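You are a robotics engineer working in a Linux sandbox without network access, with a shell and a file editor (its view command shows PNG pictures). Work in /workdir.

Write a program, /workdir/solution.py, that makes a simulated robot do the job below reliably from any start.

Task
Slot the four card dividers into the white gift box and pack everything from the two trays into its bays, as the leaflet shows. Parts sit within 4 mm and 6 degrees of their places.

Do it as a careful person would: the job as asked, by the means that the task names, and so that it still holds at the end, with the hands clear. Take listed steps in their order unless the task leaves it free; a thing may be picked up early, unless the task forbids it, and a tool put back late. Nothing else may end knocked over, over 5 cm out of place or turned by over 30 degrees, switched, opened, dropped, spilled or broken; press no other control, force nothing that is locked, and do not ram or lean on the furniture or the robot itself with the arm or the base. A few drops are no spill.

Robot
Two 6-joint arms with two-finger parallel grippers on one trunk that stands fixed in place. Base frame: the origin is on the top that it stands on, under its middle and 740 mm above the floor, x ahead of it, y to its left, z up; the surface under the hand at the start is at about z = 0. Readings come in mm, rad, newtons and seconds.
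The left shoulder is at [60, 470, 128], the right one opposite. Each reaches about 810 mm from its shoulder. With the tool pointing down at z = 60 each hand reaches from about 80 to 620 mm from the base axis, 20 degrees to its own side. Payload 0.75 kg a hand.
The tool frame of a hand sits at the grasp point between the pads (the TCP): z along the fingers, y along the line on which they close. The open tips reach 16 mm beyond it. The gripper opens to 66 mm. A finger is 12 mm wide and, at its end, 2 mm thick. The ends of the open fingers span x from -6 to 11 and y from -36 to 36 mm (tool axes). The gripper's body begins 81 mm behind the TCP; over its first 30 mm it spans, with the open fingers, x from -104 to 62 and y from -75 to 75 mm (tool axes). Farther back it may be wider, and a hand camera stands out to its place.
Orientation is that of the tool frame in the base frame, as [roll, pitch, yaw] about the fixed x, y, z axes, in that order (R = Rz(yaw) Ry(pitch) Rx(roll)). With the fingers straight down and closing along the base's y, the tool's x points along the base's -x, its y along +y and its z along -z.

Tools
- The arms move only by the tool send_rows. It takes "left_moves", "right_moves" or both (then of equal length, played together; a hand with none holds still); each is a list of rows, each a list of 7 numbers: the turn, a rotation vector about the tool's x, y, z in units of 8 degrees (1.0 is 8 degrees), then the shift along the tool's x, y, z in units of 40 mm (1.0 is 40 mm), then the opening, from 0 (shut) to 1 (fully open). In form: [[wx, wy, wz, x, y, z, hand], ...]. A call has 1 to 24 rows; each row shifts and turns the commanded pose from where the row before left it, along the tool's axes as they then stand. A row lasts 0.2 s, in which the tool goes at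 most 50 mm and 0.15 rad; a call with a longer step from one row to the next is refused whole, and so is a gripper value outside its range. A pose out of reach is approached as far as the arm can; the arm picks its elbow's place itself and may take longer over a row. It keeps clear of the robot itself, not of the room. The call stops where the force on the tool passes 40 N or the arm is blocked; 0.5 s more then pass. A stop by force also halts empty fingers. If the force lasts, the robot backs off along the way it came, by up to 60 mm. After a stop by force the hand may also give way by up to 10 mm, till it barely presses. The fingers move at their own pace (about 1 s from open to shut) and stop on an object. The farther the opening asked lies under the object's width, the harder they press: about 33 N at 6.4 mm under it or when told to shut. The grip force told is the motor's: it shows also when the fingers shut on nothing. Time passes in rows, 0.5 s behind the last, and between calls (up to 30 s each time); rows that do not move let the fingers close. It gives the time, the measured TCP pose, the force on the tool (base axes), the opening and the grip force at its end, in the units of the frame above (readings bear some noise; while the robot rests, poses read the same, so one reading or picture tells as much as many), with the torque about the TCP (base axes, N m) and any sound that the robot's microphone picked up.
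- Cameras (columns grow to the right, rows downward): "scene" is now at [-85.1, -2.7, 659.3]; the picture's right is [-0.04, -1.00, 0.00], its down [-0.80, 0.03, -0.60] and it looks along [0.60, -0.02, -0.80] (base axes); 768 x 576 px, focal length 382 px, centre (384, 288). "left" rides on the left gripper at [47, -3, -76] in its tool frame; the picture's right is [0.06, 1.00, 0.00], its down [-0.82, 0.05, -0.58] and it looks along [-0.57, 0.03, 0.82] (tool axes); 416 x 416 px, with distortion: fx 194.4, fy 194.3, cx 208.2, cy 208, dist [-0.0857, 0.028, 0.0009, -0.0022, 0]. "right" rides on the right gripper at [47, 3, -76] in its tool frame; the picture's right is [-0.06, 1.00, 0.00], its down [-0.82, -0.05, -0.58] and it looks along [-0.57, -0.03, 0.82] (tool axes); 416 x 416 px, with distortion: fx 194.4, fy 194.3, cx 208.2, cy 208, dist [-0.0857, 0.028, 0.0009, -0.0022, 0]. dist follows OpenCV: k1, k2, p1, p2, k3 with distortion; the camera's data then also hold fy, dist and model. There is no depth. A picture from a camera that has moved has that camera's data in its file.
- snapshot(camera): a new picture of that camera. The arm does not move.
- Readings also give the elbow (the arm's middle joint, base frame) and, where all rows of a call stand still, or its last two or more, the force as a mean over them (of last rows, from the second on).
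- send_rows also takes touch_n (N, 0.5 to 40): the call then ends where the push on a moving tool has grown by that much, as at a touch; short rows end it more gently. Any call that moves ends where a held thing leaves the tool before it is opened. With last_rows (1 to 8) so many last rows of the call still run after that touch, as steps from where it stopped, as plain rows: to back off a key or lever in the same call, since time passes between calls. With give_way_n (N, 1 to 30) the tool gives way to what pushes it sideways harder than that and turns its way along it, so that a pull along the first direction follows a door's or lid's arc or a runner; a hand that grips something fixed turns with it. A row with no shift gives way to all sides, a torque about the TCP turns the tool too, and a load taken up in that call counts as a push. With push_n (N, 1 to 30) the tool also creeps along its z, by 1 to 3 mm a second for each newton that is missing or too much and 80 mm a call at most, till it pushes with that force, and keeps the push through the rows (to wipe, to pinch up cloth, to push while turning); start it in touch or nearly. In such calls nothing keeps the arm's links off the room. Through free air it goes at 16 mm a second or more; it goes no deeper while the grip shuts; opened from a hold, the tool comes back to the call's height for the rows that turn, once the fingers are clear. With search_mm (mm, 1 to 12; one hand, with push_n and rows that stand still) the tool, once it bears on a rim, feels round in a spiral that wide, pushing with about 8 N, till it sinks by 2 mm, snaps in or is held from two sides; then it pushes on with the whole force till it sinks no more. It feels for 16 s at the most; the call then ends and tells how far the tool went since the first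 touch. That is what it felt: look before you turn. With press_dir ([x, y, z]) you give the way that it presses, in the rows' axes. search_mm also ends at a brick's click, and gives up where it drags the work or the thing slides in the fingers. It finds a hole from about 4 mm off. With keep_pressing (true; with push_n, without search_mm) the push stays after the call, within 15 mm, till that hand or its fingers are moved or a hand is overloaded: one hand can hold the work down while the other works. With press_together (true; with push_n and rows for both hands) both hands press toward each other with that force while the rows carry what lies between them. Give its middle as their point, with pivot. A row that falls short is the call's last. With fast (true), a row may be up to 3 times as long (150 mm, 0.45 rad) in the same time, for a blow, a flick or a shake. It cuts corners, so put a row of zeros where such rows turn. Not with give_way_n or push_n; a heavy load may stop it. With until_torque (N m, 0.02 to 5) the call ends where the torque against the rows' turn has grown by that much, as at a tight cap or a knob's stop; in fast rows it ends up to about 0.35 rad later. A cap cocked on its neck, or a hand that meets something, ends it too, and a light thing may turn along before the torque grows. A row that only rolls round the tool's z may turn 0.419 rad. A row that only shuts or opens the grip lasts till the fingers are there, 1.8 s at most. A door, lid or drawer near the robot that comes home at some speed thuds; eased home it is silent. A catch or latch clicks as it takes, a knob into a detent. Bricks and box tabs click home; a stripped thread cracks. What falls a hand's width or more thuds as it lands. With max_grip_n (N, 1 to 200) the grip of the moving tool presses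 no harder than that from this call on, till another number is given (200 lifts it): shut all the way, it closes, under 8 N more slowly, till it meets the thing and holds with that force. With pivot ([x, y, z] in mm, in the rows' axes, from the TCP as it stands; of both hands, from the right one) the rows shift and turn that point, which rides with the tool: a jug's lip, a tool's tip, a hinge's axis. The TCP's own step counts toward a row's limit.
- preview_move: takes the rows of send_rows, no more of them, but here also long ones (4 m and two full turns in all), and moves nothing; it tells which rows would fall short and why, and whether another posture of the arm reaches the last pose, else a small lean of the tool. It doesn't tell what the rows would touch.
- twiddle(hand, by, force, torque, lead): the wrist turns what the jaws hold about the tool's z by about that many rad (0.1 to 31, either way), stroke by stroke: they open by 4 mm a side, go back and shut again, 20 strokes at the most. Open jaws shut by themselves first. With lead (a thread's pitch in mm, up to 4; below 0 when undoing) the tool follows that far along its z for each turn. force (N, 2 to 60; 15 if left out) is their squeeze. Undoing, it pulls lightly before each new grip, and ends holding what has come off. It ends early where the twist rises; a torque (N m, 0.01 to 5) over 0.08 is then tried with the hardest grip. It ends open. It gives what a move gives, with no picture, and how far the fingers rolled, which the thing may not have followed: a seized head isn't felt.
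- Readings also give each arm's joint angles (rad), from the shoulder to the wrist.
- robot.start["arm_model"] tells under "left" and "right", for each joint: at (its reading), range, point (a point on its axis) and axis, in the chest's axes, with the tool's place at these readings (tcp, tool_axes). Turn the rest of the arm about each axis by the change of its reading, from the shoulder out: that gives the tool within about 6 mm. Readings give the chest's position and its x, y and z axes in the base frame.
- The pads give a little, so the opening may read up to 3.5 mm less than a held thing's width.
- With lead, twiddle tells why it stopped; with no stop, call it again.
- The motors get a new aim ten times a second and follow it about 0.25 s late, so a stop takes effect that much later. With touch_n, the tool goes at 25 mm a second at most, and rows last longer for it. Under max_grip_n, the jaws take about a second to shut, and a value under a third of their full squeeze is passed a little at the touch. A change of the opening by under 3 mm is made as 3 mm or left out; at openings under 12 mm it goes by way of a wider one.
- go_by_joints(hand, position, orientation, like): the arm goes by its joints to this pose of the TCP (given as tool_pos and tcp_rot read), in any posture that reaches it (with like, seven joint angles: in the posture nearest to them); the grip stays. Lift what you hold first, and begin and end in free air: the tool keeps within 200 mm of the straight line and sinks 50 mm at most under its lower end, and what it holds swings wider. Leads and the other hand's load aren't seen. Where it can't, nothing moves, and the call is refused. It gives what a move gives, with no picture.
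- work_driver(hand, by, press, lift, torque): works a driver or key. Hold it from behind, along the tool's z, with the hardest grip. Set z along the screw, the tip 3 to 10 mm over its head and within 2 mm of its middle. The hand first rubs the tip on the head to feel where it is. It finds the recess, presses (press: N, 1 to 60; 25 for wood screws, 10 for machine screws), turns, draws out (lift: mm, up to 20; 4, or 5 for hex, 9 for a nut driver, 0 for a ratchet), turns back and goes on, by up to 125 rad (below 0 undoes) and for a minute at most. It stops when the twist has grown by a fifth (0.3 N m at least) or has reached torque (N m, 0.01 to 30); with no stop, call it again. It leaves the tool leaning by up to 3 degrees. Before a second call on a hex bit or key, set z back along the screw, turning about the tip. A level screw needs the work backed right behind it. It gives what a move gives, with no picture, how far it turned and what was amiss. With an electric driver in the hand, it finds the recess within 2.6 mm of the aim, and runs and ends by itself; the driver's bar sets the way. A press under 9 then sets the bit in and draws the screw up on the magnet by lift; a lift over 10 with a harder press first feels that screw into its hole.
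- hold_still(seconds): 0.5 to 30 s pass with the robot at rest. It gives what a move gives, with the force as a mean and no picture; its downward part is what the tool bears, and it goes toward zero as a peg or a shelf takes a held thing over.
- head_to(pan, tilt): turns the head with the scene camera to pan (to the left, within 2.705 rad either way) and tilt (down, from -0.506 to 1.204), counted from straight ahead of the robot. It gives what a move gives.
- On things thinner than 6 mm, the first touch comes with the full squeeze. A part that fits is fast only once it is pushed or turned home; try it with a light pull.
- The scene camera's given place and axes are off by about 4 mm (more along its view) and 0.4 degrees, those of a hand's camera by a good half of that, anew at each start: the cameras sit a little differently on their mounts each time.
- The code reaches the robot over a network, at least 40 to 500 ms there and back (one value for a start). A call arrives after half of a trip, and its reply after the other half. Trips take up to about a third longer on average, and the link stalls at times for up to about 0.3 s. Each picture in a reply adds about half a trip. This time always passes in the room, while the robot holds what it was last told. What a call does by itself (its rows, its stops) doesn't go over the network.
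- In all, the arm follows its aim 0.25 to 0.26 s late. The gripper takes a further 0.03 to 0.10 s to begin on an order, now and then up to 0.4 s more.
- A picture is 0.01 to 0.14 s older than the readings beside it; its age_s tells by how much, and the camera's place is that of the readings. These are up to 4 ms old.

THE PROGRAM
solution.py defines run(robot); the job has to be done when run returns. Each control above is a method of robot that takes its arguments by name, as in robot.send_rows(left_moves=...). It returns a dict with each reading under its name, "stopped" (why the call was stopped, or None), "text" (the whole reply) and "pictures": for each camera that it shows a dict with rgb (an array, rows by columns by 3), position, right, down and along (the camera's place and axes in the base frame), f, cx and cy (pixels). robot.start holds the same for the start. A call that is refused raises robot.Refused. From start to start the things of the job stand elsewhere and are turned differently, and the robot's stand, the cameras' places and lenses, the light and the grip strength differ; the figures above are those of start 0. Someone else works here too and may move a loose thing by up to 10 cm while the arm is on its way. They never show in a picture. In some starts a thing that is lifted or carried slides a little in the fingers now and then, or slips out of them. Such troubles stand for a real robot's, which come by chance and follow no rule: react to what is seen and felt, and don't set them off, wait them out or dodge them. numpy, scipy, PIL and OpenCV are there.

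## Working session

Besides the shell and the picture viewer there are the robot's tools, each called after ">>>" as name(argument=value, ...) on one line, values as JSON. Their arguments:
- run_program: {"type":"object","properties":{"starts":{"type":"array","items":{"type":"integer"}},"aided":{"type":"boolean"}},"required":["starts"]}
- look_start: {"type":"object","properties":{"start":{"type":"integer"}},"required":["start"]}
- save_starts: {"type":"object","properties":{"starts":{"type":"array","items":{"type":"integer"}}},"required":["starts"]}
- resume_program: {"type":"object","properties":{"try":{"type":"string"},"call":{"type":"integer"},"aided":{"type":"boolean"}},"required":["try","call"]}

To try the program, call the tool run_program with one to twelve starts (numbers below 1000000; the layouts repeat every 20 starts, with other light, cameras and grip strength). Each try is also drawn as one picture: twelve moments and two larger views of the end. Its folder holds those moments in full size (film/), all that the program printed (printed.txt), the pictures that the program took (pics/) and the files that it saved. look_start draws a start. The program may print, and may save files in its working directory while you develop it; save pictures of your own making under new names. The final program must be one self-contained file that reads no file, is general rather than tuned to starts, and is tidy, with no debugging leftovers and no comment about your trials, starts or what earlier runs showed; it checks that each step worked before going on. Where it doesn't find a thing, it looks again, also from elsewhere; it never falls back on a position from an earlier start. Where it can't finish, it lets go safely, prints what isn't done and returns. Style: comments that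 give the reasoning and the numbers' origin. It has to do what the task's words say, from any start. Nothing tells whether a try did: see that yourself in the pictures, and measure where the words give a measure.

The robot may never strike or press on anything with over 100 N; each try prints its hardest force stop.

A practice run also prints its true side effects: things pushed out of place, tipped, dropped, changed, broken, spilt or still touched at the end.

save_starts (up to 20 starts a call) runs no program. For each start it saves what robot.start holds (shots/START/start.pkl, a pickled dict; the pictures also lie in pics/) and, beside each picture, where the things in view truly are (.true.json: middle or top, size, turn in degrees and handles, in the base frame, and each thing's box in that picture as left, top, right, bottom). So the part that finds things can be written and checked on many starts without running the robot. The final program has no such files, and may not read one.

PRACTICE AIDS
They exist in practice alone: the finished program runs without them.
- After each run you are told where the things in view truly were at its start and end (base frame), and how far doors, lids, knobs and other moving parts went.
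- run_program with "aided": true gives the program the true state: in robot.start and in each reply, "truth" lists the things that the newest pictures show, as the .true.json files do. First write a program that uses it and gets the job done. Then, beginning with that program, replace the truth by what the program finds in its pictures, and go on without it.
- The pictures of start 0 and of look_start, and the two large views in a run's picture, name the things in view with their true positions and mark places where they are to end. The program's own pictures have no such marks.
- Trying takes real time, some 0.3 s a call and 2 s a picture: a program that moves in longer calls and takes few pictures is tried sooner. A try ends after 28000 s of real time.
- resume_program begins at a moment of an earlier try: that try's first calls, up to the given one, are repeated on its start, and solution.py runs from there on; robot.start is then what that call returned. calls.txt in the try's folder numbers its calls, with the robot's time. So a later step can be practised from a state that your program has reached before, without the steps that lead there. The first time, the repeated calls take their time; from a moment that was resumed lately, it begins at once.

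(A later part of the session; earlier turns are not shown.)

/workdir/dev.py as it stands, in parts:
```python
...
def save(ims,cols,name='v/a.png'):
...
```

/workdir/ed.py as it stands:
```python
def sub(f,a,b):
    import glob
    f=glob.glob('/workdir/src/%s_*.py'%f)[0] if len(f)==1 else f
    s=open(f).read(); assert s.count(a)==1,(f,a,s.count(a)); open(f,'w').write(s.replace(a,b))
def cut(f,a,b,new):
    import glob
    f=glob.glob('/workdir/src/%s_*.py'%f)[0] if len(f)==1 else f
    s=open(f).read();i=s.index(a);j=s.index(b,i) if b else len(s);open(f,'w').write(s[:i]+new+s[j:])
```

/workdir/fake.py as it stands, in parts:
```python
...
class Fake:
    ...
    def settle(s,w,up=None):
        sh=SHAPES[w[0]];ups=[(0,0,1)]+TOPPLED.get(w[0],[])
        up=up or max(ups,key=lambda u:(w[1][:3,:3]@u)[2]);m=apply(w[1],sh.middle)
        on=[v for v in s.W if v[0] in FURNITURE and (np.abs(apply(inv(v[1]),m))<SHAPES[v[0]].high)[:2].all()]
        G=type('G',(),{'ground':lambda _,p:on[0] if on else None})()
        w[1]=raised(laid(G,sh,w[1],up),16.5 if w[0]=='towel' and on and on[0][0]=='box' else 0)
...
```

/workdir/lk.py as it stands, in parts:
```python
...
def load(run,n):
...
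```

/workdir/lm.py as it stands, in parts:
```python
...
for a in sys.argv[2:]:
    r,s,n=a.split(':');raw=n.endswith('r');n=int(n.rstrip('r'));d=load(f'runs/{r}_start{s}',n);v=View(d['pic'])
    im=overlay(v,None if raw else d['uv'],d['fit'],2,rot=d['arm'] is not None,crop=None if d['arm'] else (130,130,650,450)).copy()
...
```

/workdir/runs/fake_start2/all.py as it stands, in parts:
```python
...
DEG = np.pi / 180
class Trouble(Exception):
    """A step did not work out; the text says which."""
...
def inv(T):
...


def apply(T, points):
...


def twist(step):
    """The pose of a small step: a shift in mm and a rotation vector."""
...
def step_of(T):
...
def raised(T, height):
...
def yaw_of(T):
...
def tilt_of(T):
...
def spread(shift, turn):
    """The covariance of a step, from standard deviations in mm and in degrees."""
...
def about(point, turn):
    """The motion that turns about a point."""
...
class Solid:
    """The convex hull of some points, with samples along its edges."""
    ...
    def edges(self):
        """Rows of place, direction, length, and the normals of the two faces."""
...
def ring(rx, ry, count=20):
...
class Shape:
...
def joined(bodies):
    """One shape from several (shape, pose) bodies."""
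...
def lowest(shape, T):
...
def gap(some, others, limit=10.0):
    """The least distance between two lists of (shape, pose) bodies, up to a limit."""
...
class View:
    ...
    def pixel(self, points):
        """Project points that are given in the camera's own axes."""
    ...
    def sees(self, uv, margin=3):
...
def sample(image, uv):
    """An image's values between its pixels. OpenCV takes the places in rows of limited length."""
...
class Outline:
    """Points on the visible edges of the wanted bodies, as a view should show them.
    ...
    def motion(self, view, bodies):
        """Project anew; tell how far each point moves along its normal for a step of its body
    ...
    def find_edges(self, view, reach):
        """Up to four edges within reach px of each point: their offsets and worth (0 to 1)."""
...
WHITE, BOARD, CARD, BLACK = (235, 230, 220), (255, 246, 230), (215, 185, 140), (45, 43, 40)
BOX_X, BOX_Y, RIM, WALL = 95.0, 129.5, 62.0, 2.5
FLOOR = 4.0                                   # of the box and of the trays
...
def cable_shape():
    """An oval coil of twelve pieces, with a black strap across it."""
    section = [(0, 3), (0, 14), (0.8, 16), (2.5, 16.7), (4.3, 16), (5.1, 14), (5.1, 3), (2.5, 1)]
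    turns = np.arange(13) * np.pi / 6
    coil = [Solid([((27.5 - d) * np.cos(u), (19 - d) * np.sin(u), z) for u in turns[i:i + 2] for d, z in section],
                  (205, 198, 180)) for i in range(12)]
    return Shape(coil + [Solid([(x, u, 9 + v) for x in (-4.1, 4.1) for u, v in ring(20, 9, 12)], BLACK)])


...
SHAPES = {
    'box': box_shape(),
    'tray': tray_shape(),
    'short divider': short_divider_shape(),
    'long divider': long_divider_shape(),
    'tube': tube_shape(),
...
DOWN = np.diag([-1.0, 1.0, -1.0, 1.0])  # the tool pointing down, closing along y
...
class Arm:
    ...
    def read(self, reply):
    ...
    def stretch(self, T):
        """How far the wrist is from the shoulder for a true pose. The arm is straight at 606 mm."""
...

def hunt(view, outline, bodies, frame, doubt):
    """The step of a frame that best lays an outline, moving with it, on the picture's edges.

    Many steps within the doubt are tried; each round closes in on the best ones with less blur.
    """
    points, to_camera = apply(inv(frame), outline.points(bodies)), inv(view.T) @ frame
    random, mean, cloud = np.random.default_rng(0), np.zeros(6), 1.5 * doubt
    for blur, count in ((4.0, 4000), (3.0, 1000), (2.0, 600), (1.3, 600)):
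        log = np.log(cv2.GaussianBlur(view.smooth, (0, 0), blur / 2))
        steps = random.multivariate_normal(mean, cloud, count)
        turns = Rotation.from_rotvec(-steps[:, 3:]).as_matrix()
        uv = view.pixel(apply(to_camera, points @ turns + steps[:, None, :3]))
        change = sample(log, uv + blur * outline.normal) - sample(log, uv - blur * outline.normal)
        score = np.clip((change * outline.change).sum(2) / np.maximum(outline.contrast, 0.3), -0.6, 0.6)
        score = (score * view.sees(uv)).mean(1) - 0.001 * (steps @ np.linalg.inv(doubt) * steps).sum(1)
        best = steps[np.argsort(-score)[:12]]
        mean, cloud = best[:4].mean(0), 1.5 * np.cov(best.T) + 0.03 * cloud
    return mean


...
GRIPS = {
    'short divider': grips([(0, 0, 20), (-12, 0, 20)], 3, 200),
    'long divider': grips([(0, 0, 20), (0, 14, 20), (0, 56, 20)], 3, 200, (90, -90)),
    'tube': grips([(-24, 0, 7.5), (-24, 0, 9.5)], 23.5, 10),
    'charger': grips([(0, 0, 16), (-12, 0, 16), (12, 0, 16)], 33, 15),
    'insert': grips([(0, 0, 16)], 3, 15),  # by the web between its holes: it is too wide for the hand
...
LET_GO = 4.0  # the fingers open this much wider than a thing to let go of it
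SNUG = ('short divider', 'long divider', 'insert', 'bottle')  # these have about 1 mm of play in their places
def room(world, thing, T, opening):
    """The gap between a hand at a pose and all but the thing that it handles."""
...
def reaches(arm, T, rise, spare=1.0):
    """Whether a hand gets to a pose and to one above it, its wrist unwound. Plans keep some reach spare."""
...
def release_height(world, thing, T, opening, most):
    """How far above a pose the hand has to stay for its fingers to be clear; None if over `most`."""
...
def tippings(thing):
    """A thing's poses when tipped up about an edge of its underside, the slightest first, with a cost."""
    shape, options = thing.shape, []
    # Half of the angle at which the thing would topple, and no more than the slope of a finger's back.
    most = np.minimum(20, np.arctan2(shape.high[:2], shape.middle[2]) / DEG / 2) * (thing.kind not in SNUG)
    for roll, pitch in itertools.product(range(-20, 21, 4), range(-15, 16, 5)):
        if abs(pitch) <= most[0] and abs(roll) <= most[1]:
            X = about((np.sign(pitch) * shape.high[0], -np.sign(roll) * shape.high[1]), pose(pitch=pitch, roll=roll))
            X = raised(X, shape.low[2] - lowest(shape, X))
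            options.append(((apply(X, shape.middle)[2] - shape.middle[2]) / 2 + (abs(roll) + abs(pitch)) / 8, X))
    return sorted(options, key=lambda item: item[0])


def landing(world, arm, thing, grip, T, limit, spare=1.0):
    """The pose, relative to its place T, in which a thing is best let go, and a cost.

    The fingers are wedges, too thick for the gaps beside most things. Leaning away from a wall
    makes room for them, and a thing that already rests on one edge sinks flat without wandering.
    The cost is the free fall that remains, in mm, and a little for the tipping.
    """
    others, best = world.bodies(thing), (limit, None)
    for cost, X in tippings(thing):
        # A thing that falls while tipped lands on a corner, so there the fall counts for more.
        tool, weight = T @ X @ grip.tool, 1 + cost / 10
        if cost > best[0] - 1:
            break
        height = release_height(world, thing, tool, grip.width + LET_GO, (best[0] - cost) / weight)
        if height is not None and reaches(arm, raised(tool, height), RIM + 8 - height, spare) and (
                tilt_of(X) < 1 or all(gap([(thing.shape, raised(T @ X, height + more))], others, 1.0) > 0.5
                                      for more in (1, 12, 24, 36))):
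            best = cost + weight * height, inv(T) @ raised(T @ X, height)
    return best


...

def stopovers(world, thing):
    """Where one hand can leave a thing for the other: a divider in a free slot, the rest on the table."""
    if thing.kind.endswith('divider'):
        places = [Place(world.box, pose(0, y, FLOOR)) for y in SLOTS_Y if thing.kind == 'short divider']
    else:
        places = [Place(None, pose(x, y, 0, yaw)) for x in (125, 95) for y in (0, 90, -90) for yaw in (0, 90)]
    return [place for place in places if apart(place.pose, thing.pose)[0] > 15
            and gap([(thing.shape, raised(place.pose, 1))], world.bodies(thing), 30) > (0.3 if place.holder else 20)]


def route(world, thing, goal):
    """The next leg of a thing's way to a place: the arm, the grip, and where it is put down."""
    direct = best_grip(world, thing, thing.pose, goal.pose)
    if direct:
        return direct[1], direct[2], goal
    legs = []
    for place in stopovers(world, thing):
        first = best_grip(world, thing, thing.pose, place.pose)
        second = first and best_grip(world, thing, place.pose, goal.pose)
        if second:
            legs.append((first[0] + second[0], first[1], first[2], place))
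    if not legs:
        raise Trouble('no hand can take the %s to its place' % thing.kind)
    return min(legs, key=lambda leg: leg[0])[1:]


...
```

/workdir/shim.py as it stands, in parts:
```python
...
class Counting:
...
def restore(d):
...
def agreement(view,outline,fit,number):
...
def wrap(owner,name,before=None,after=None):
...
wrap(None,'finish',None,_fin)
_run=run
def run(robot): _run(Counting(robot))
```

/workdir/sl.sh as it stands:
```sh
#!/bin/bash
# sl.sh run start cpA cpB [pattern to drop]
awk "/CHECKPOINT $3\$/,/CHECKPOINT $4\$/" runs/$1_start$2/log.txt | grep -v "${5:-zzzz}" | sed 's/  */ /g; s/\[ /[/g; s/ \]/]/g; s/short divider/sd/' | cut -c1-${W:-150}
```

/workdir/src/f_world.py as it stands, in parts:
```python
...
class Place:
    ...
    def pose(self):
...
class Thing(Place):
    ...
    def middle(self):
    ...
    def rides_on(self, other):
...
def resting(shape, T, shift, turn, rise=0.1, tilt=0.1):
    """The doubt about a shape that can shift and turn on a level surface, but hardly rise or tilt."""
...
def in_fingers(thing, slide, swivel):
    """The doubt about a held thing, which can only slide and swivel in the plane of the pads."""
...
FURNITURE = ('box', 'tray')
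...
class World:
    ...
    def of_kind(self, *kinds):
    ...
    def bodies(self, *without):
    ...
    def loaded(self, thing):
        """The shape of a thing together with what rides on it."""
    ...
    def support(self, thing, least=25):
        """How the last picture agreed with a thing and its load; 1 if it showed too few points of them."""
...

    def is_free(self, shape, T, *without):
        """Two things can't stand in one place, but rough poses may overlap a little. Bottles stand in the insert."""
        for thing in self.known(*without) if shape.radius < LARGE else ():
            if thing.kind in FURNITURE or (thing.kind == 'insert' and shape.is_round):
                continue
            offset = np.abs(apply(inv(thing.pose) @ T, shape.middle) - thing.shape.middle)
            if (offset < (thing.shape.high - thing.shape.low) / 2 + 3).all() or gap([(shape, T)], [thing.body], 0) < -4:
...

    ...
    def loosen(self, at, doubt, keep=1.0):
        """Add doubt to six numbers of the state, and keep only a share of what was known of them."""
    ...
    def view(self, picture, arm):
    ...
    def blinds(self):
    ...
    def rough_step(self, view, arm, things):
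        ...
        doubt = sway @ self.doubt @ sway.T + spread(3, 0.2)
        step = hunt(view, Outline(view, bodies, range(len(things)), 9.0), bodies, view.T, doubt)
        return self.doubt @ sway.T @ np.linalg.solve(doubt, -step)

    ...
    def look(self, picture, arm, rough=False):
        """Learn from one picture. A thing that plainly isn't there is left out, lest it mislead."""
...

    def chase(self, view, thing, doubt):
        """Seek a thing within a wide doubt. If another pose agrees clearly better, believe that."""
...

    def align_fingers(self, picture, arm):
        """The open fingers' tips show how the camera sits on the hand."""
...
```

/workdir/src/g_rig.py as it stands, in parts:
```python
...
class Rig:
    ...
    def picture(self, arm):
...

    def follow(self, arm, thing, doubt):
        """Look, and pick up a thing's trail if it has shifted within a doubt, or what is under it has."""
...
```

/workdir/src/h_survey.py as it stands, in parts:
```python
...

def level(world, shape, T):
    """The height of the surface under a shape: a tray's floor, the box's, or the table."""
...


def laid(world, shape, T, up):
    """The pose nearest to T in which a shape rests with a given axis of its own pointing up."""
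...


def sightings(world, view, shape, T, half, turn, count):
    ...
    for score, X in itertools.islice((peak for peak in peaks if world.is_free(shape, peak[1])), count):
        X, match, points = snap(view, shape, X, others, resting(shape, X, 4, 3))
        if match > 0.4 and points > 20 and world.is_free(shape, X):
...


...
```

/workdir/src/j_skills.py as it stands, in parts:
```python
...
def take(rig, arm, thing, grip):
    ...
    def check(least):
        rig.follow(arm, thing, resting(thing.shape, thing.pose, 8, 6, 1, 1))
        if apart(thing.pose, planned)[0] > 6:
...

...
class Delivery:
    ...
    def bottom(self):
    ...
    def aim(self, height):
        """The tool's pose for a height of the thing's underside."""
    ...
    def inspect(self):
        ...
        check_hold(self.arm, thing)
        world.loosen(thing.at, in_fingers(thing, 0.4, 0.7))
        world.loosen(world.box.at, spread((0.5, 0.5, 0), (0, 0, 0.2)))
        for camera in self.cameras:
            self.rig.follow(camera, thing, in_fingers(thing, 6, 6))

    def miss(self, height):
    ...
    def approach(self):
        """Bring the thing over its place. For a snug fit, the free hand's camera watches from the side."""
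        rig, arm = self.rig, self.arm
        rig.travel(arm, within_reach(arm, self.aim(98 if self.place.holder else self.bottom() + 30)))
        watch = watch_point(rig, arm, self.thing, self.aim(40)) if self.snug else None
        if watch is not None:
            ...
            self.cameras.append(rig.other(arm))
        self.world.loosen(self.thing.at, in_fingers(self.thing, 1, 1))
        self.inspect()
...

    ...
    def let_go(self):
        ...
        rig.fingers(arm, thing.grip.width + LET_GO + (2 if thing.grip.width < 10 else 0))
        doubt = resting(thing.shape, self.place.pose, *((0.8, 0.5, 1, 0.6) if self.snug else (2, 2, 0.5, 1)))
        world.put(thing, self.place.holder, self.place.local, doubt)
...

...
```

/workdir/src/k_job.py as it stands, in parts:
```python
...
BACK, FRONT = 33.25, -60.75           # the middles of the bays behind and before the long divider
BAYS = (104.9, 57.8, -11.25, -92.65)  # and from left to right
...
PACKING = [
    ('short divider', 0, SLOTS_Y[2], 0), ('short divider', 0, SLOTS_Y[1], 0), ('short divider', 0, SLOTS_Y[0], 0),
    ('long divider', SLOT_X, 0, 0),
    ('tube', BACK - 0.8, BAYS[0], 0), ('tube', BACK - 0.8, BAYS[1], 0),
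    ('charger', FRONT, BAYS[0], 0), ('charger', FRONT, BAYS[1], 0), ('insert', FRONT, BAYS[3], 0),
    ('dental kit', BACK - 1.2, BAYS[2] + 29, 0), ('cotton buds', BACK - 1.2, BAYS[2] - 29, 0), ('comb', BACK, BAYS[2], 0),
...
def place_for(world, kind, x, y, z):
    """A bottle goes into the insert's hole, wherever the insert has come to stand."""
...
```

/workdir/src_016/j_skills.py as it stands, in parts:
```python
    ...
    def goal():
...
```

```bash
cd /workdir && cat > lz.py <<'E'
"""lz.py kind size run:start:look[r] ... : zoom on one thing (held, else most points) with its outline"""
from lk import *
kind,size=sys.argv[1].replace('_',' '),int(sys.argv[2]);ims=[]
for a in sys.argv[3:]:
    r,s,n=a.split(':');raw=n.endswith('r');n=int(n.rstrip('r'));d=load(f'runs/{r}_start{s}',n);w=restore(d['after']);arm=next((x for x in w.arms if x.side==d['arm']),None)
    v=w.view(d['pic'],arm);t=max(w.of_kind(kind),key=lambda t:t.points+1000*isinstance(t.holder,Arm))
    B=[t.body]+w.bodies(t)+w.blinds();o=Outline(v,B,[0],2.0);o.motion(v,B);p,wo=o.find_edges(v,2.0);fit=(wo*np.exp(-0.5*(p/0.9)**2)).max(1)
    lo,hi=o.uv.min(0),o.uv.max(0);c=(lo+hi)/2;h=(hi-lo).max()/2+10;k=size/(2*h)
    im=cv2.warpAffine(v.rgb,np.array([[k,0,-(c[0]-h)*k],[0,k,-(c[1]-h)*k]]),(size,size),flags=cv2.INTER_CUBIC)
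    im=np.clip(255*(im/255.)**0.7,0,255).astype(np.uint8)
    for q,g in zip([] if raw else o.uv,fit): cv2.circle(im,tuple(int(x) for x in np.round((q-c+h)*k*16)),18,(0,220,0) if g>0.4 else (255,0,0),-1,cv2.LINE_AA,4)
    im=im[::-1,::-1].copy() if arm else im;cv2.putText(im,f'{s}:{n}',(5,20),0,0.6,(255,255,0),2);ims.append(im)
save(ims,max(1,min(len(ims),1400//size)))
E
./sl.sh 018 2 5 6 | grep "look" | cut -d' ' -f4,5 | head -24 | tr '\n' ' '; rm -f v/a.png; python3 lz.py tube 460 018:2:103 018:2:113 018:2:115 018:2:116 018:2:117 018:2:118
```

```text
136 right 137 right 138 scene 139 right 140 right 141 right 142 right 143 right 144 right 145 right 146 right 147 right 148 right 149 right 150 right 151 right 152 right 153 right 154 right 155 right 156 right 157 right 158 right 159 right Traceback (most recent call last):
  File "/workdir/lz.py", line 8, in <module>
    lo,hi=o.uv.min(0),o.uv.max(0);c=(lo+hi)/2;h=(hi-lo).max()/2+10;k=size/(2*h)
          ~~~~~~~~^^^
    return umr_minimum(a, axis, None, out, keepdims, initial, where)
ValueError: zero-size array to reduction operation minimum which has no identity
```

View /workdir/v/a.png

```text
The path /workdir/v/a.png does not exist. Please provide a valid path.
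```

```bash
cd /workdir && rm -f v/a.png; python3 lz.py tube 460 018:2:129 018:2:131 018:2:132 018:2:141 018:2:142 018:2:143
```

```text
(no output)
```

View /workdir/v/a.png

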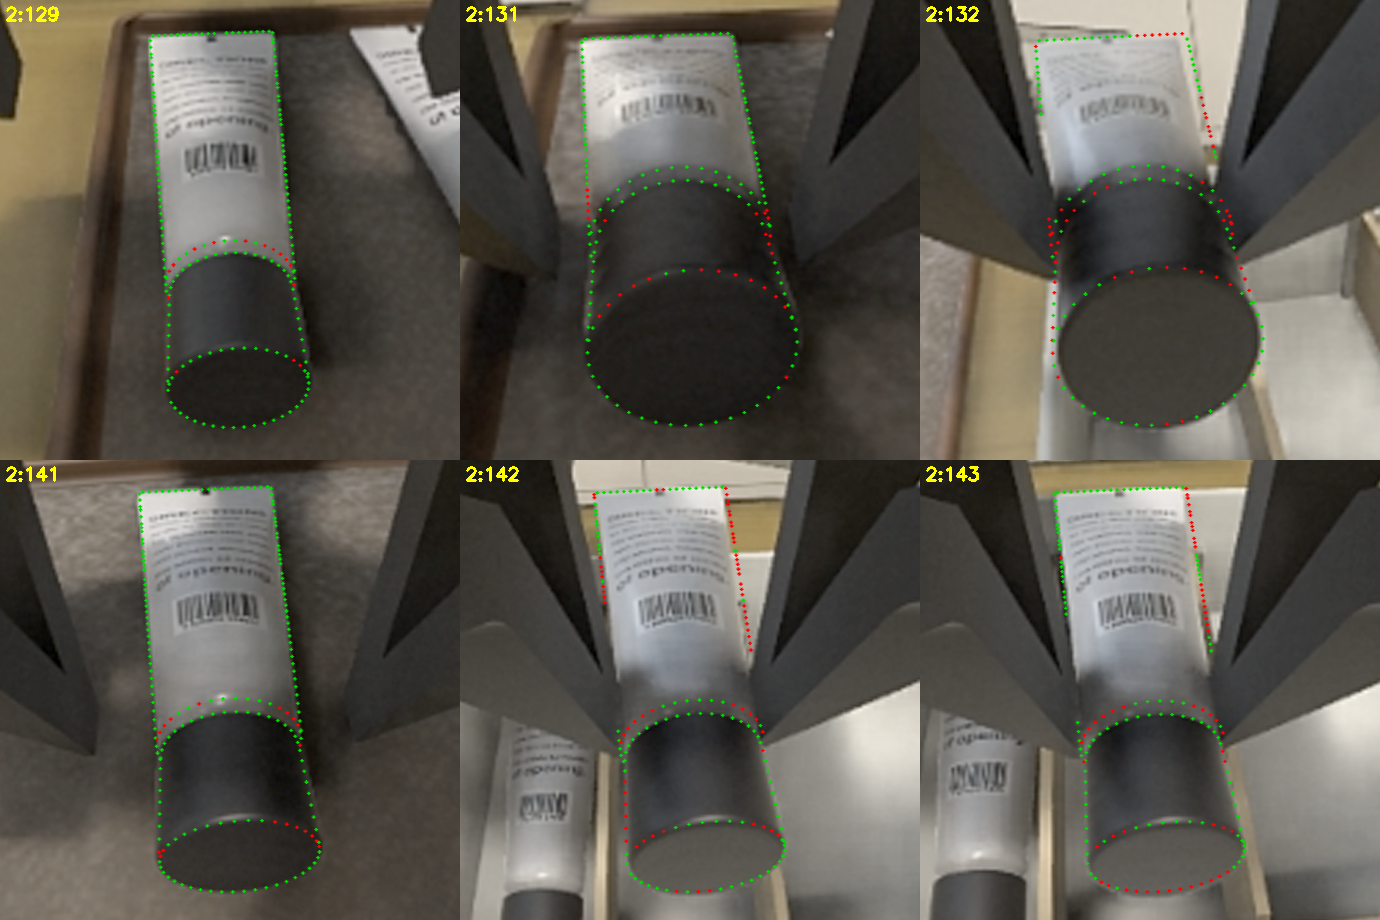

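```bash
cd /workdir && f(){ sed 's/^\[[0-9]* [0-9]*s\]//; s/follow//; s/inspect//'; }; W=125 ./sl.sh 018 2 18 19 "look\|gripped" | f | head -32; echo; W=125 ./sl.sh 018 2 8 9 "look\|gripped" | f | tail -n +22 | head -22
```

```text
 CHECKPOINT 18
 == take bottle right [252. -421. 47.7] grip [0. 0. 84.] [0. 0. 0.]
  bottl 0.74/111 on 0.82 TRUE [-75.4 -378.5 45.6] yaw -1 tilt 0 est [-76. -378.2 47.2]
  bottl 0.75/130 on 0.83 TRUE [-75.4 -378.5 45.6] yaw -1 tilt 0 est [-76. -378. 46.9]
  bottl 0.75/149 on 0.80 TRUE [-75.5 -378.5 45.6] yaw -1 tilt 0 est [-75.9 -377.9 46.7]
 release [0. 0. 0. 0. 0. 0.] bottom 4.0 at [0. -16.1 0.]
  bottl 0.49/142 on 0.74 TRUE [-57.1 -108.7 137.9] yaw 0 tilt 1 est [-56.1 -109.5 137.]
  bottl 0.60/89 on 0.79 TRUE [-57. -108.7 138.] yaw 0 tilt 1 est [-56.8 -109.4 138.5]
  z 96.0 off [4.4 -1.1 0.3 -0.4 -1.4 0.] miss 4.4 slid 2.1 inhand [-0.2 0.2 -1.6]
 release [0. 0. 0. 0. 0. 0.] bottom 3.9 at [0. -16.1 0.]
  bottl 0.49/143 on 0.80 TRUE [-61. -107.7 113.] yaw 0 tilt 1 est [-59.9 -108.1 113.5]
  bottl 0.68/93 on 0.80 TRUE [-61. -107.7 112.9] yaw 0 tilt 1 est [-60.4 -108. 114.]
  z 71.9 off [-0. 0.4 0.1 -0.1 -0.2 -0.1] miss 0.5 slid 0.3 inhand [0.1 0.1 -1.9]
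  bottl 0.49/144 on 0.82 TRUE [-61. -108.6 90.9] yaw 0 tilt 1 est [-60.1 -108.4 91.7]
  bottl 0.58/90 on 0.81 TRUE [-61. -108.6 90.9] yaw 0 tilt 1 est [-60.3 -108.4 92.1]
  z 50.0 off [-0.1 -0.2 0. -0.2 0.1 0.2] miss 0.2 slid 0.1 inhand [0.1 0. -1.9]
  bottl 0.45/130 on 0.76 TRUE [-59.9 -108.6 78.9] yaw 0 tilt 1 est [-60. -108.6 79.6]
  bottl 0.41/78 on 0.83 TRUE [-60. -108.6 78.9] yaw 0 tilt 1 est [-60.1 -108.6 79.9]
  z 37.8 off [0.2 -0.4 -0. -0. 0.1 -0.] miss 0.4 slid 0.2 inhand [0. 0.1 -1.7]
  bottl 0.53/134 on 0.77 TRUE [-60.9 -107.6 67.9] yaw 0 tilt 1 est [-61.4 -108.3 68.3]
  bottl 0.51/73 on 0.83 TRUE [-60.9 -107.6 67.9] yaw 0 tilt 1 est [-61.3 -108.3 68.4]
  z 26.2 off [-2. -0.3 0.2 -0.1 1.9 0.1] miss 2.0 slid 2.3 inhand [-0.5 0.4 0.1]
 CHASED bottle from 0.45 by [-3.9 0.1 17.4 -0.3 2.5 -0.3]
  bottl 0.60/119 on 0.80 TRUE [-60.8 -108.6 45.9] yaw 0 tilt 1 est [-62.8 -108.3 62.7]
 CHASED bottle from 0.26 by [6.5 0.5 10.2 0.2 -9.9 -0.4]
  bottl 0.40/50 on 0.83 TRUE [-60.9 -108.5 45.9] yaw 0 tilt 1 est [-62.7 -107.8 72.2]
  z 28.8 off [3. -0.5 1.6 -0.1 -6.7 -0.4] miss 6.9 slid 28.1 inhand [6.1 -25.2 -6.8]
  bottl 0.42/123 on 0.69 TRUE [-59.9 -106.5 46.9] yaw 0 tilt 5 est [-60.3 -106.2 73.2]
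  bottl 0.30/62 on 0.83 TRUE [-59.9 -106.5 46.9] yaw 0 tilt 5 est [-60.3 -106.2 73.2]
  z 31.2 off [1.4 1.4 -0. 0.4 -0.2 0.3] miss 1.5 slid 1.2 inhand [6.6 -25.7 -6.3]
  bottl 0.46/122 on 0.68 TRUE [-62.1 -108.5 52.9] yaw 0 tilt 4 est [-62.3 -107.3 79.3]
  bottl 0.32/63 on 0.82 TRUE [-62. -108.5 51.9] yaw 0 tilt 4 est [-62.3 -107.4 79.2]

  inser 0.54/139 on 0.86 TRUE [-62.6 -89.4 113.2] yaw 0 tilt 0 est [-63. -89.3 114.5]
  inser 0.58/87 on 0.73 TRUE [-62.6 -89.5 113.2] yaw 0 tilt 0 est [-62.9 -89.3 114.1]
  z 98.3 off [-2.1 0.3 0.5 -0.3 0.6 0.1] miss 2.1 slid 1.0 inhand [0.3 0.1 0.7]
  inser 0.56/141 on 0.85 TRUE [-60.4 -89.5 83.2] yaw 0 tilt 1 est [-61.6 -89.5 83.5]
  inser 0.49/89 on 0.72 TRUE [-60.4 -89.5 83.2] yaw 0 tilt 1 est [-61.6 -89.5 83.4]
  z 67.1 off [-1.2 0.2 1. 0.1 2. 0.1] miss 1.3 slid 1.6 inhand [0.4 0.2 2.5]
  inser 0.61/140 on 0.85 TRUE [-60.4 -89.5 72.2] yaw 0 tilt 2 est [-60.9 -89.3 73.4]
  inser 0.45/90 on 0.72 TRUE [-60.5 -89.5 72.2] yaw 0 tilt 2 est [-60.8 -89.3 73.2]
  z 57.5 off [0.3 0.4 0.3 0.1 -0.9 -0.1] miss 0.4 slid 0.8 inhand [0.3 -0. 1.8]
  inser 0.63/139 on 0.87 TRUE [-60.4 -93.4 65.3] yaw 0 tilt 2 est [-60.8 -93.1 66.6]
  inser 0.40/88 on 0.72 TRUE [-60.4 -93.4 65.3] yaw 0 tilt 2 est [-60.7 -93.1 66.3]
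  z 50.7 off [0.3 -0.4 0.2 0.1 -0.6 -0.2] miss 0.5 slid 0.5 inhand [0.3 -0.2 1.3]
  inser 0.73/137 on 0.87 TRUE [-60.5 -92.4 58.3] yaw 0 tilt 1 est [-61.6 -92. 59.2]
  inser 0.40/84 on 0.72 TRUE [-60.5 -92.4 58.2] yaw 0 tilt 1 est [-61.5 -92. 58.9]
  z 42.9 off [-1. 0.7 0.6 0.1 1.3 0.1] miss 1.1 slid 0.9 inhand [0.4 -0.2 2.5]
  inser 0.71/138 on 0.88 TRUE [-59.5 -93.4 58.3] yaw 0 tilt 2 est [-61.2 -92.5 59.]
  inser 0.31/82 on 0.72 TRUE [-59.5 -93.4 58.2] yaw 0 tilt 2 est [-61. -92.5 58.8]
  z 42.6 off [-0.6 0.1 0.9 -0.1 1.7 -0.1] miss 0.7 slid 1.7 inhand [0.5 0.2 4.4]
  inser 0.44/102 on 0.87 TRUE [-59.7 -91.2 49.3] yaw 0 tilt 9 est [-62.1 -91.1 48.7]
  inser 0.25/58 on 0.73 TRUE [-59.6 -91.3 49.2] yaw 0 tilt 9 est [-61.8 -91.1 48.3]
  z 32.9 off [-1. 1.6 0.1 0.1 -0.3 0.2] miss 1.6 slid 0.9 inhand [1. 0.6 4.1]
  inser 0.34/55 on 0.72 TRUE [-58.7 -90.5 27.1] yaw 0 tilt 19 est [-62.9 -91.2 22.8]
```

```bash
cd /workdir && f(){ sed 's/^\[[0-9]* [0-9]*s\]//; s/follow//; s/inspect//'; }; W=125 ./sl.sh 018 2 15 16 "gripped" | f | tail -n +9 | head -16;  grep -h "release" runs/018_start1/log.txt | sed 's/  */ /g; s/\[ /[/g; s/ \]/]/g' | cut -d']' -f2- | uniq | tail -n +6 | head -24; cat > t28.py <<'E'
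"""true middle of held thing in tool frame, per look (aided runs)"""
from lk import *
N={'box':'white gift box','insert':'bottle insert','bottle':'gift bottle','battery':'spare battery','charger':'travel charger','tube':'cream gift tube','cable':'coiled cable','tea':'tea carton'}
import collections;E=collections.defaultdict(list)
for run in sys.argv[1:]:
  for f in sorted(glob.glob(run+'/look*.npz'))[16:]:
    d=pickle.loads(np.load(f)['d'].tobytes());tr=d['truth']
    if not tr or not d['arm']: continue
    tr=tr['things'] if isinstance(tr,dict) else tr;w=restore(d['after'])
    pairs=[]
    for t in w.things:
        c=[x for x in tr if x['name']==N.get(t.kind,t.kind)]
        if c and t.points>60 and t.match>0.6: x=min(c,key=lambda x:np.linalg.norm(x['centre']-t.middle));pairs.append((t,x['centre']-t.middle))
    for t,e in pairs:
        o=[v for u,v in pairs if u.kind!=t.kind and u.kind!='tube']
        if o and np.linalg.norm(e)<6: E[t.kind,'hand' if isinstance(t.holder,Arm) else 'box' if t.rides_on(w.box) else 'tray'].append((e-np.mean(o,0)*[1,1,0])@t.pose[:3,:3])
for k in sorted(E): print(k,len(E[k]),np.mean(E[k],0).round(1),np.std(E[k],0).round(1))
E
python3 t28.py runs/018_start1 runs/018_start2
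```

```text
 release [-1.8 0. 14.9 0. -15. -0.] bottom 22.1 at [33.2 -32.2 20.5]
 look 269 right fit 0.71 innov 0.2 0.07 long :0.19
  towel 0.58/186 on 0.60 
  z 94.9 off [1.3 -0.3 -0.5 -0.2 0.3 0.5] miss 1.7 slid 0.4 inhand [0.3 -0.1 -0.1]
 look 270 right fit 0.67 innov 0.3 0.11 
  towel 0.58/186 on 0.66 
  z 69.2 off [0.1 -0.2 0.2 -0.2 -0.2 0.1] miss 0.2 slid 0.1 inhand [0.3 -0.2 -0.1]
 look 271 right fit 0.52 innov 0.2 0.07 
  towel 0.48/187 on 0.49 
  z 44.3 off [0.6 0.2 -0.1 -0.1 -0.1 -0.2] miss 0.7 slid 0.3 inhand [0.4 -0.3 -0.3]
 look 272 right fit 0.47 innov 0.2 0.15 
 CHASED towel from 0.31 by [-2.1 0.4 0.4 0. 14.2 0.4]
 look 273 right fit 0.59 innov 0.1 0.04 
  towel 0.68/181 on 0.51 
  z 37.4 off [-5.5 1.2 -11.3 0.8 15.1 0.5] miss 4.3 slid 15.4 inhand [-2.3 -0.1 15.2]
 look 274 right fit 0.69 innov 0.4 0.23 
 release [0. 0. 0. 0. 0. 0.] bottom 3.8 at [-27.5 0. 4.]
 release [0.4 -0.1 25. 8. 5. -0.3] bottom 26.7 at [32.5 104.9 4.]
 release [-0. 0. 17. 0. 0. 0.] bottom 22.2 at [32.5 57.8 4.]
 release [-0. 0. 14.6 0. 0. 0.] bottom 19.9 at [32.5 57.8 4.]
 release [-0. -0.1 25.5 8. 0. 0.] bottom 27.7 at [-60.8 104.9 4.]
 release [-0. -0. 19.3 0. 0. 0.] bottom 23.2 at [-60.8 57.8 4.]
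 release [0. 0. 0. 0. 0. 0.] bottom 0.0 at [125. 0. 0.]
 release [0. 0. 0. 0. 0. 0.] bottom 3.8 at [-60.8 -92.7 4.]
 release [0. -0.8 4.6 20. 0. 0.] bottom 3.6 at [32. 17.8 4.]
 release [-0. 0.8 4.6 -20. -0. -0.] bottom 3.6 at [32. -40.2 4.]
 release [-0. 0. 10.5 0. 0. 0.] bottom 14.1 at [33.2 -11.2 4.]
 release [0. -0. 33.4 0. 0. 0.] bottom 37.2 at [-60.8 10. 4.]
 release [-0. -0. 36.3 0. 0. 0.] bottom 40.2 at [-60.8 10. 4.]
 release [0. 0.2 2.6 -8. -0. -0.] bottom 3.7 at [-60.8 -32.5 4.]
 release [-0.7 -0.8 8.8 16. -5. 0.7] bottom 20.1 at [33.2 9.8 20.5]
 release [-0. 0. 14.1 0. 0. 0.] bottom 33.9 at [33.2 -32.2 20.5]
 release [-0. 0. 10.5 0. 0. 0.] bottom 30.4 at [33.2 -32.2 20.5]
 release [0. 0. 0. 0. 0. 0.] bottom 0.0 at [125. 0. 0.]
 release [0. 0. 0.7 -4. -0. -0.] bottom 3.5 at [33.2 -108.2 4.]
 release [0. 0. 0. 0. 0. 0.] bottom 0.0 at [125. 0. 0.]
 release [0. 0. 0.7 -4. -0. 0.] bottom 3.7 at [33.2 -76.2 4.]
 release [0. 0. 0. 0. 0. 0.] bottom 3.8 at [0. -16.1 0.]
 release [0. 0. 0. 0. 0. 0.] bottom 3.9 at [0. -16.1 0.]
 release [0. 0. 0. 0. 0. 0.] bottom 3.7 at [0. -16.1 0.]
('battery', 'box') 12 [0.8 1.2 0.9] [1.  0.7 0.5]
('battery', 'hand') 29 [0.1 0.4 1.5] [0.9 0.5 0.6]
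('battery', 'tray') 20 [0.4 0.3 0.7] [0.8 0.4 0.3]
('bottle', 'box') 5 [-1.   1.2  0.6] [0.9 1.8 1.2]
('bottle', 'hand') 20 [-0.1  0.8  0.9] [0.5 0.7 1.4]
('bottle', 'tray') 1 [-0.1 -0.3 -0.8] [0. 0. 0.]
('box', 'box') 540 [-0.3  0.3  0.3] [0.6 0.5 0.2]
('cable', 'box') 24 [-0.5 -1.3 -0.2] [0.3 0.4 0.1]
('cable', 'tray') 36 [-1.7 -1.3 -0. ] [1.  0.5 0.3]
('charger', 'box') 3 [ 0.2  0.3 -0.1] [0.6 0.3 0.1]
('charger', 'hand') 10 [-0.   0.1  0.1] [0.8 0.4 0.8]
('charger', 'tray') 10 [ 0.1  0.  -0.2] [0.2 0.4 0.2]
('insert', 'box') 162 [ 0.1  0.2 -0. ] [0.5 0.5 0.3]
('insert', 'hand') 10 [ 0.5 -0.  -0.8] [0.7 0.4 0.4]
('insert', 'tray') 40 [ 0.4  0.2 -0.2] [0.5 0.5 0.3]
('long divider', 'box') 318 [ 0.3 -0.4  0.9] [0.8 0.6 0.5]
('long divider', 'hand') 32 [-0.1 -0.3 -0.7] [0.4 0.7 0.6]
('long divider', 'tray') 11 [-0.8 -0.1 -0.5] [0.4 0.4 0.1]
('short divider', 'box') 590 [-0.1 -0.   0.3] [0.5 0.8 0.3]
('short divider', 'hand') 43 [-0.1 -0.2 -0.1] [0.6 0.6 0.4]
('short divider', 'tray') 19 [ 0.3  0.8 -0.3] [0.4 0.3 0.1]
('tea', 'box') 140 [ 0.  -0.   0.2] [0.4 0.5 0.2]
('tea', 'hand') 8 [-0.9 -0.1  1.4] [0.3 0.3 0.2]
('tea', 'tray') 2 [ 0.9  0.1 -0.1] [0.5 0.2 0. ]
('tube', 'box') 53 [-1.2 -0.2  1.2] [0.5 0.8 0.6]
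('tube', 'hand') 1 [-2.4  0.6  2.2] [0. 0. 0.]
```

```bash
cd /workdir && python3 - <<'E'
from ed import *
cut('e','def hunt(',None,'''def hunt(views, outlines, bodies, frame, doubt):
    """The step of a frame that best lays outlines, moving with it, on the edges in their pictures.

    Many steps within the doubt are tried; each round closes in on the best ones with less blur.
    """
    random, mean, cloud = np.random.default_rng(0), np.zeros(6), 1.5 * doubt
    for blur, count in ((4.0, 4000), (3.0, 1000), (2.0, 600), (1.3, 600)):
        steps = random.multivariate_normal(mean, cloud, count)
        turns, scores = Rotation.from_rotvec(-steps[:, 3:]).as_matrix(), []
        for view, outline in zip(views, outlines):
            log = np.log(cv2.GaussianBlur(view.smooth, (0, 0), blur / 2))
            points = apply(inv(frame), outline.points(bodies)) @ turns + steps[:, None, :3]
            uv = view.pixel(apply(inv(view.T) @ frame, points))
            change = sample(log, uv + blur * outline.normal) - sample(log, uv - blur * outline.normal)
            score = np.clip((change * outline.change).sum(2) / np.maximum(outline.contrast, 0.3), -0.6, 0.6)
            scores.append(score * view.sees(uv))
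        score = np.hstack(scores).mean(1) - 0.001 * (steps @ np.linalg.inv(doubt) * steps).sum(1)
        best = steps[np.argsort(-score)[:12]]
        mean, cloud = best[:4].mean(0), 1.5 * np.cov(best.T) + 0.03 * cloud
    return mean


def sights(views, bodies, spacing):
    """The views that show enough of the first body, and its outlines in them."""
    outlines = [Outline(view, bodies, [0], spacing) for view in views]
    enough = [len(outline.uv) >= 8 for outline in outlines]
    return list(itertools.compress(views, enough)), list(itertools.compress(outlines, enough))


def snap(views, shape, T, others, doubt, reaches=(4.0, 2.5)):
    """Pull one shape onto the pictures' edges. Gives its pose, the share of its visible outline
    that is there (and in the right colour), and the number of points on that outline."""
    first, information = T, np.linalg.inv(doubt)
    for reach in reaches:
        bodies = [(shape, T)] + others
        views, outlines = sights(views, bodies, 2.0)
        if not views:
            return T, 0.0, 0
        design = np.vstack([outline.motion(view, bodies)[0] for view, outline in zip(views, outlines)])
        places, worth = np.hstack([outline.find_edges(view, reach) for view, outline in zip(views, outlines)])
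        step, _, fit = settle(design, places, worth, information, step_of(inv(T) @ first),
                              np.maximum(0.7, reach * np.array([0.5, 0.35, 0.25])))
        T = T @ twist(step)
    total, ends = 0.0, np.cumsum([len(outline.uv) for outline in outlines])
    for view, outline, part in zip(views, outlines, np.split(fit, ends)):
        outline.motion(view, [(shape, T)] + others)
        total += agreement(view, outline, part, 0) * len(part)
    return T, total / len(fit), len(fit)
''')
sub('h','snap(view, shape, X, others','snap([view], shape, X, others')
sub('f','step = hunt(view, Outline(view, bodies, range(len(things)), 9.0), bodies, view.T, doubt)','step = hunt([view], [Outline(view, bodies, range(len(things)), 9.0)], bodies, view.T, doubt)')
cut('f','    def chase(','    def align_fingers','''    def chase(self, views, thing, doubt):
        """Seek a thing within a wide doubt. Only if another pose agrees far better is that believed."""
        shape, others = self.loaded(thing), self.bodies(thing) + self.blinds()
        bodies = [(shape, thing.pose)] + others
        before = snap(views, shape, thing.pose, others, spread(0.3, 0.2), [2.5])[1]
        views, outlines = sights(views, bodies, 9.0 if thing.kind in FURNITURE else 4.0)
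        if before > 0.6 or not views:
            return False
        T = thing.pose @ twist(hunt(views, outlines, bodies, thing.pose, doubt))
        T, match, points = snap(views, shape, T, others, doubt / 9)
        sunk = thing.kind not in FURNITURE and lowest(shape, T) < self.level(shape, T) - 2.5
        if match < max(0.4, before + 0.18) or points < 25 or sunk or not self.is_free(thing.shape, T, thing):
            return False
        thing.local = thing.local @ inv(thing.pose) @ T
        self.loosen(thing.at, doubt / 25)
        return True

''')
sub('f','''    def is_free(self''','''    def level(self, shape, T):
        """The height of the surface under a shape: a tray's floor, the box's, or the table."""
        return 0.0 if self.ground(apply(T, shape.middle)) is None else FLOOR

    def is_free(self''')
cut('h','def level(','def laid(','')
s=open('src/h_survey.py').read().replace('level(world, ','world.level(');open('src/h_survey.py','w').write(s)
cut('g','    def follow(self',None,'''    def follow(self, arms, thing, doubt):
        """Look from some hands. Pick up a thing's trail if it has shifted within a doubt, or what is under it has."""
        world, pictures = self.world, [self.picture(arm) for arm in arms]

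        def look():
            return [world.look(picture, arm) for picture, arm in zip(pictures, arms)]

        views, ground = look(), world.ground(thing.middle)
        if ground and world.support(ground, 100) < 0.45:
            if world.chase(views, ground, resting(ground.shape, ground.pose, 12, 3)):
                views = look()
            if world.support(ground, 100) < 0.28:
                raise Trouble('the %s is not where it was' % ground.kind)
        if world.chase(views, thing, doubt):
            look()
''')
sub('j','rig.follow(arm, thing, resting','rig.follow([arm], thing, resting')
sub('j','''        world.loosen(thing.at, in_fingers(thing, 0.4, 0.7))
''','''        world.loosen(thing.at, in_fingers(thing, 0.1, 0.1))
''')
sub('j','''        for camera in self.cameras:
            self.rig.follow(camera, thing, in_fingers(thing, 6, 6))
''','''        self.rig.follow(self.cameras, thing, in_fingers(thing, 5, 6))
''')
sub('j','''        """Bring the thing over its place. For a snug fit, the free hand's camera watches from the side."""''','''        """Bring the thing over its place. One camera can't tell depth, so the free hand watches from the side."""''')
sub('j','self.aim(40)) if self.snug else None','self.aim(max(40, self.bottom()))) if self.place.holder else None')
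sub('j','in_fingers(self.thing, 1, 1))','in_fingers(self.thing, 0.6, 0.4))')
sub('j','''((0.8, 0.5, 1, 0.6) if self.snug else (2, 2, 0.5, 1))''','''((0.5, 0.3, 0.2, 0.2) if self.snug else (2, 2, 0.3, 0.4))''')
sub('j','''        for camera in self.cameras:
            rig.follow(camera, thing, 9 * doubt)
''','''        rig.follow(self.cameras, thing, resting(thing.shape, thing.pose, 5, 5, 4, 5))
''')
sub('c','''    return Shape(coil + [Solid([(x, u, 9 + v) for x in (-4.1, 4.1) for u, v in ring(20, 9, 12)], BLACK)])''',
'''    strap = Solid([(x, u, 9 + v) for x in (-4.1, 4.1) for u, v in ring(20, 9, 12)], BLACK)
    return joined([(Shape(coil + [strap]), pose(0.8, 1.3))])  # the turns lie a little off the bundle's middle''')
cut('i','    most = np.minimum(20','    return sorted(options','''    most = np.minimum((25, 20), np.arctan2(shape.high[:2], shape.middle[2]) / DEG / 2) * (thing.kind not in SNUG)
    for roll, pitch in itertools.product(range(-20, 21, 4), range(-25, 26, 5)):
        if abs(pitch) <= most[0] and abs(roll) <= most[1] and min(abs(roll), abs(pitch)) <= 5:
            X = about((np.sign(pitch) * shape.high[0], -np.sign(roll) * shape.high[1]), pose(pitch=pitch, roll=roll))
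            options.append(((apply(X, shape.middle)[2] - shape.middle[2]) / 2 + (abs(roll) + abs(pitch)) / 8, X))
''')
cut('i','    others, best = world.bodies(thing), (limit, None)','def stopovers','''    def clearance(X, most):
        return min(gap([(thing.shape, raised(X, more))], others, most) for more in (3, 12, 24, 36))

    others, best = world.bodies(thing), (limit, None)
    least = clearance(T, 2.2) - 0.2  # tipping must not bring a thing closer to the walls on its way in
    for cost, X in tippings(thing):
        # A thing that falls while tipped lands on a corner, so there the fall counts for more.
        tool, weight = T @ X @ grip.tool, 1 + cost / 15
        if cost > best[0] - 1:
            break
        height = release_height(world, thing, tool, grip.width + LET_GO, (best[0] - cost) / weight)
        if height is not None and reaches(arm, raised(tool, height), RIM + 8 - height, spare) and (
                tilt_of(X) < 1 or clearance(raised(T @ X, height), 2.2) > least):
            best = cost + weight * height, inv(T) @ raised(T @ X, height)
    return best


def best_grip(world, thing, start, goal, limit):
    """The cheapest way to take a thing from one pose to another: (cost, arm, grip); the limit and None if none."""
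    best = limit, None, None
    for grip, arm in itertools.product(sorted(GRIPS[thing.kind], key=lambda grip: grip.cost), world.arms):
        ends = start @ grip.tool, goal @ grip.tool
        total = grip.cost + abs(yaw_of(ends[1] @ DOWN)) / 200 + sum(max(0, arm.stretch(T) - 540) for T in ends) / 40
        if (total < best[0] - 0.3 and reaches(arm, ends[0], 50) and reaches(arm, ends[1], RIM + 8)
                and room(world, thing, ends[0], grip.width + 6) > 1):
            fall, release = landing(world, arm, thing, grip, goal, min(55, 4 * (best[0] - total)))
            if release is not None:
                best = total + fall / 4, arm, grip
    return best


''')
cut('i','    direct = best_grip(',None,'''    (cost, arm, grip), stop = best_grip(world, thing, thing.pose, goal.pose, 30), goal
    # A stopover is worth its while if it saves about 14 mm of free fall.
    for place in stopovers(world, thing) if cost > 7 else ():
        first = best_grip(world, thing, thing.pose, place.pose, cost - 3.5)
        second = first[1] and best_grip(world, thing, place.pose, goal.pose, cost - 3.5 - first[0])
        if second and second[1]:
            cost, arm, grip, stop = 3 + first[0] + second[0], first[1], first[2], place
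    if arm is None:
        raise Trouble('no hand can take the %s to its place' % thing.kind)
    return arm, grip, stop
''')
sub('k',"('tube', BACK - 0.8, BAYS[0], 0), ('tube', BACK - 0.8, BAYS[1], 0)","('tube', BACK, BAYS[0], 0), ('tube', BACK, BAYS[1], 0)")
sub('shim.py','''_run=run
def run(robot): _run(Counting(robot))
''','''wrap(None,'route',lambda *a:time.process_time(),lambda r,s,*a:log('route %.1f s'%(time.process_time()-s),r[2].local[:3,3]))
_run=run;RESUME=None;UNTIL=99
def run(robot):
    global take_stock,pack_step,Rig
    if RESUME:
        d,done=pickle.load(open('/workdir/runs/%s/cp%02d.pkl'%RESUME,'rb'));_ps=pack_step;CALLS[0]=d['calls']
        def init(rig,r):
            rig.robot=r;rig.world=restore(d);rig.arms=rig.world.arms;r.start=dict(r.start,pictures=pickle.load(open('/workdir/shots/0/start.pkl','rb'))['pictures'])
            for t in rig.world.things: t.shape=SHAPES[t.kind]
        Rig.__init__=init;take_stock=lambda rig:None
        def pack_step(rig,step,packed):
            n=PACKING.index(step)
            if n<RESUME[1]: packed[rig.world.things[done[n]]]=place_for(rig.world,*step)
            elif n<UNTIL: _ps(rig,step,packed)
    _run(Counting(robot))
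''')
sub('fake.py',"G=type('G',(),{'ground':lambda _,p:on[0] if on else None})()","G=type('G',(),{'level':lambda *a:FLOOR if on else 0})()")
E
export OMP_NUM_THREADS=1 OPENBLAS_NUM_THREADS=1; timeout 560 python3 fake.py 2 3 10 4:slide:5:3:4 > f2.txt 2>&1 & timeout 560 python3 fake.py 1 10 17 14:slip 15:box:-30:20:8 > f1.txt 2>&1; wait; tail -n 6 f1.txt; tail -n 6 f2.txt; grep -h "TROUBLE\|EVENT\|SEEK\|release\|route\|CHASED" runs/fake_start[21]/log.txt | sed 's/  */ /g; s/\[ /[/g; s/ \]/]/g' | cut -d']' -f2- | uniq | cut -c1-150; grep CHECKPOINT runs/018_start?/log.txt | grep " 4$\| 8$\| 18$"
```

```text
The towel does not seem to sit exactly in its place.
took 84 s calls 398 looks 133 events left []

took 92 s calls 403 looks 139 events left []

 route 0.1 s [32. -40.2 4.]
 release [0. 0.8 4.6 -20. 0. -0.] bottom 4.0 at [32. -40.2 4.]
 route 0.2 s [33.2 -11.2 4.]
 release [0.9 0. 9.7 -0. 10. 0.] bottom 4.0 at [33.2 -11.2 4.]
 route 2.3 s [125. 0. 0.]
 release [0. 0. 0. 0. 0. 0.] bottom 0.3 at [125. 0. 0.]
 route 0.5 s [-60.8 10. 4.]
 release [0. -0.8 5.7 16. -0. 0.] bottom 6.5 at [-60.8 10. 4.]
 route 1.3 s [-60.8 -32.5 4.]
 release [0. 0. 11.6 -4. 0. 0.] bottom 14.4 at [-60.8 -32.5 4.]
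 route 0.1 s [33.2 9.8 20.5]
 EVENT ['14', 'slip']
 TROUBLE the right arm was stopped: the held thing left the tool
 SEEK towel 0.94 True [-0.5 -1. -49.9 -0.1 0.1 -0.5] [290.3 -239.2 13.1]
 route 0.2 s [33.2 9.8 20.5]
 release [-0. -0.4 4.9 12. -0. -0.] bottom 22.1 at [33.2 9.8 20.5]
 route 0.6 s [33.2 -32.2 20.5]
 release [1.8 -0. 14.8 -0. 15. 0.] bottom 22.4 at [33.2 -32.2 20.5]
 EVENT ['15', 'box', '-30', '20', '8']
 CHASED box from 0.03 by [-30.5 19. 0.2 0.1 0.1 8.]
 route 0.2 s [125. 0. 0.]
 release [0. 0. 0. 0. 0. 0.] bottom 0.0 at [125. 0. 0.]
 route 0.1 s [33.2 -108.2 4.]
 release [-0. 0. 1. -4. -0. 0.] bottom 4.4 at [33.2 -108.2 4.]
 route 0.0 s [-27.5 0. 4.]
 release [0. 0. 0. 0. 0. 0.] bottom 4.0 at [-27.5 0. 4.]
 route 12.9 s [125. 0. 0.]
 release [0. 0. 0. 0. 0. 0.] bottom 1.1 at [125. 0. 0.]
 route 2.3 s [33.2 104.9 4.]
 release [0. -0.2 22.8 8. 0. -0.] bottom 27.8 at [33.2 104.9 4.]
 EVENT ['4', 'slide', '5', '3', '4']
 CHASED tube from 0.20 by [-7.5 0.3 -3.8 0.1 3.9 0.2]
 release [0. -0.2 20.7 8. 0. -0.] bottom 25.6 at [33.2 104.9 4.]
 route 1.2 s [33.2 57.8 4.]
 release [0. -0. 14.1 0. 0. 0.] bottom 19.3 at [33.2 57.8 4.]
 route 2.8 s [-60.8 104.9 4.]
 release [-0. -0.2 24.7 8. -0. -0.] bottom 26.8 at [-60.8 104.9 4.]
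 route 2.4 s [-60.8 57.8 4.]
 release [0. -0. 18.7 0. 0. 0.] bottom 22.7 at [-60.8 57.8 4.]
 route 0.1 s [125. 0. 0.]
 release [0. 0. 0. 0. 0. 0.] bottom 0.0 at [125. 0. 0.]
 route 0.0 s [-60.8 -92.7 4.]
 release [0. 0. 0. 0. 0. 0.] bottom 3.9 at [-60.8 -92.7 4.]
 route 0.1 s [32. 17.8 4.]
 release [-0. -0.8 4.6 20. -0. -0.] bottom 4.0 at [32. 17.8 4.]
runs/018_start1/log.txt:[361 554s] CHECKPOINT 4
runs/018_start1/log.txt:[532 835s] CHECKPOINT 8
runs/018_start1/log.txt:[1029 1613s] CHECKPOINT 18
runs/018_start2/log.txt:[359 616s] CHECKPOINT 4
runs/018_start2/log.txt:[552 959s] CHECKPOINT 8
runs/018_start2/log.txt:[1039 1800s] CHECKPOINT 18
```

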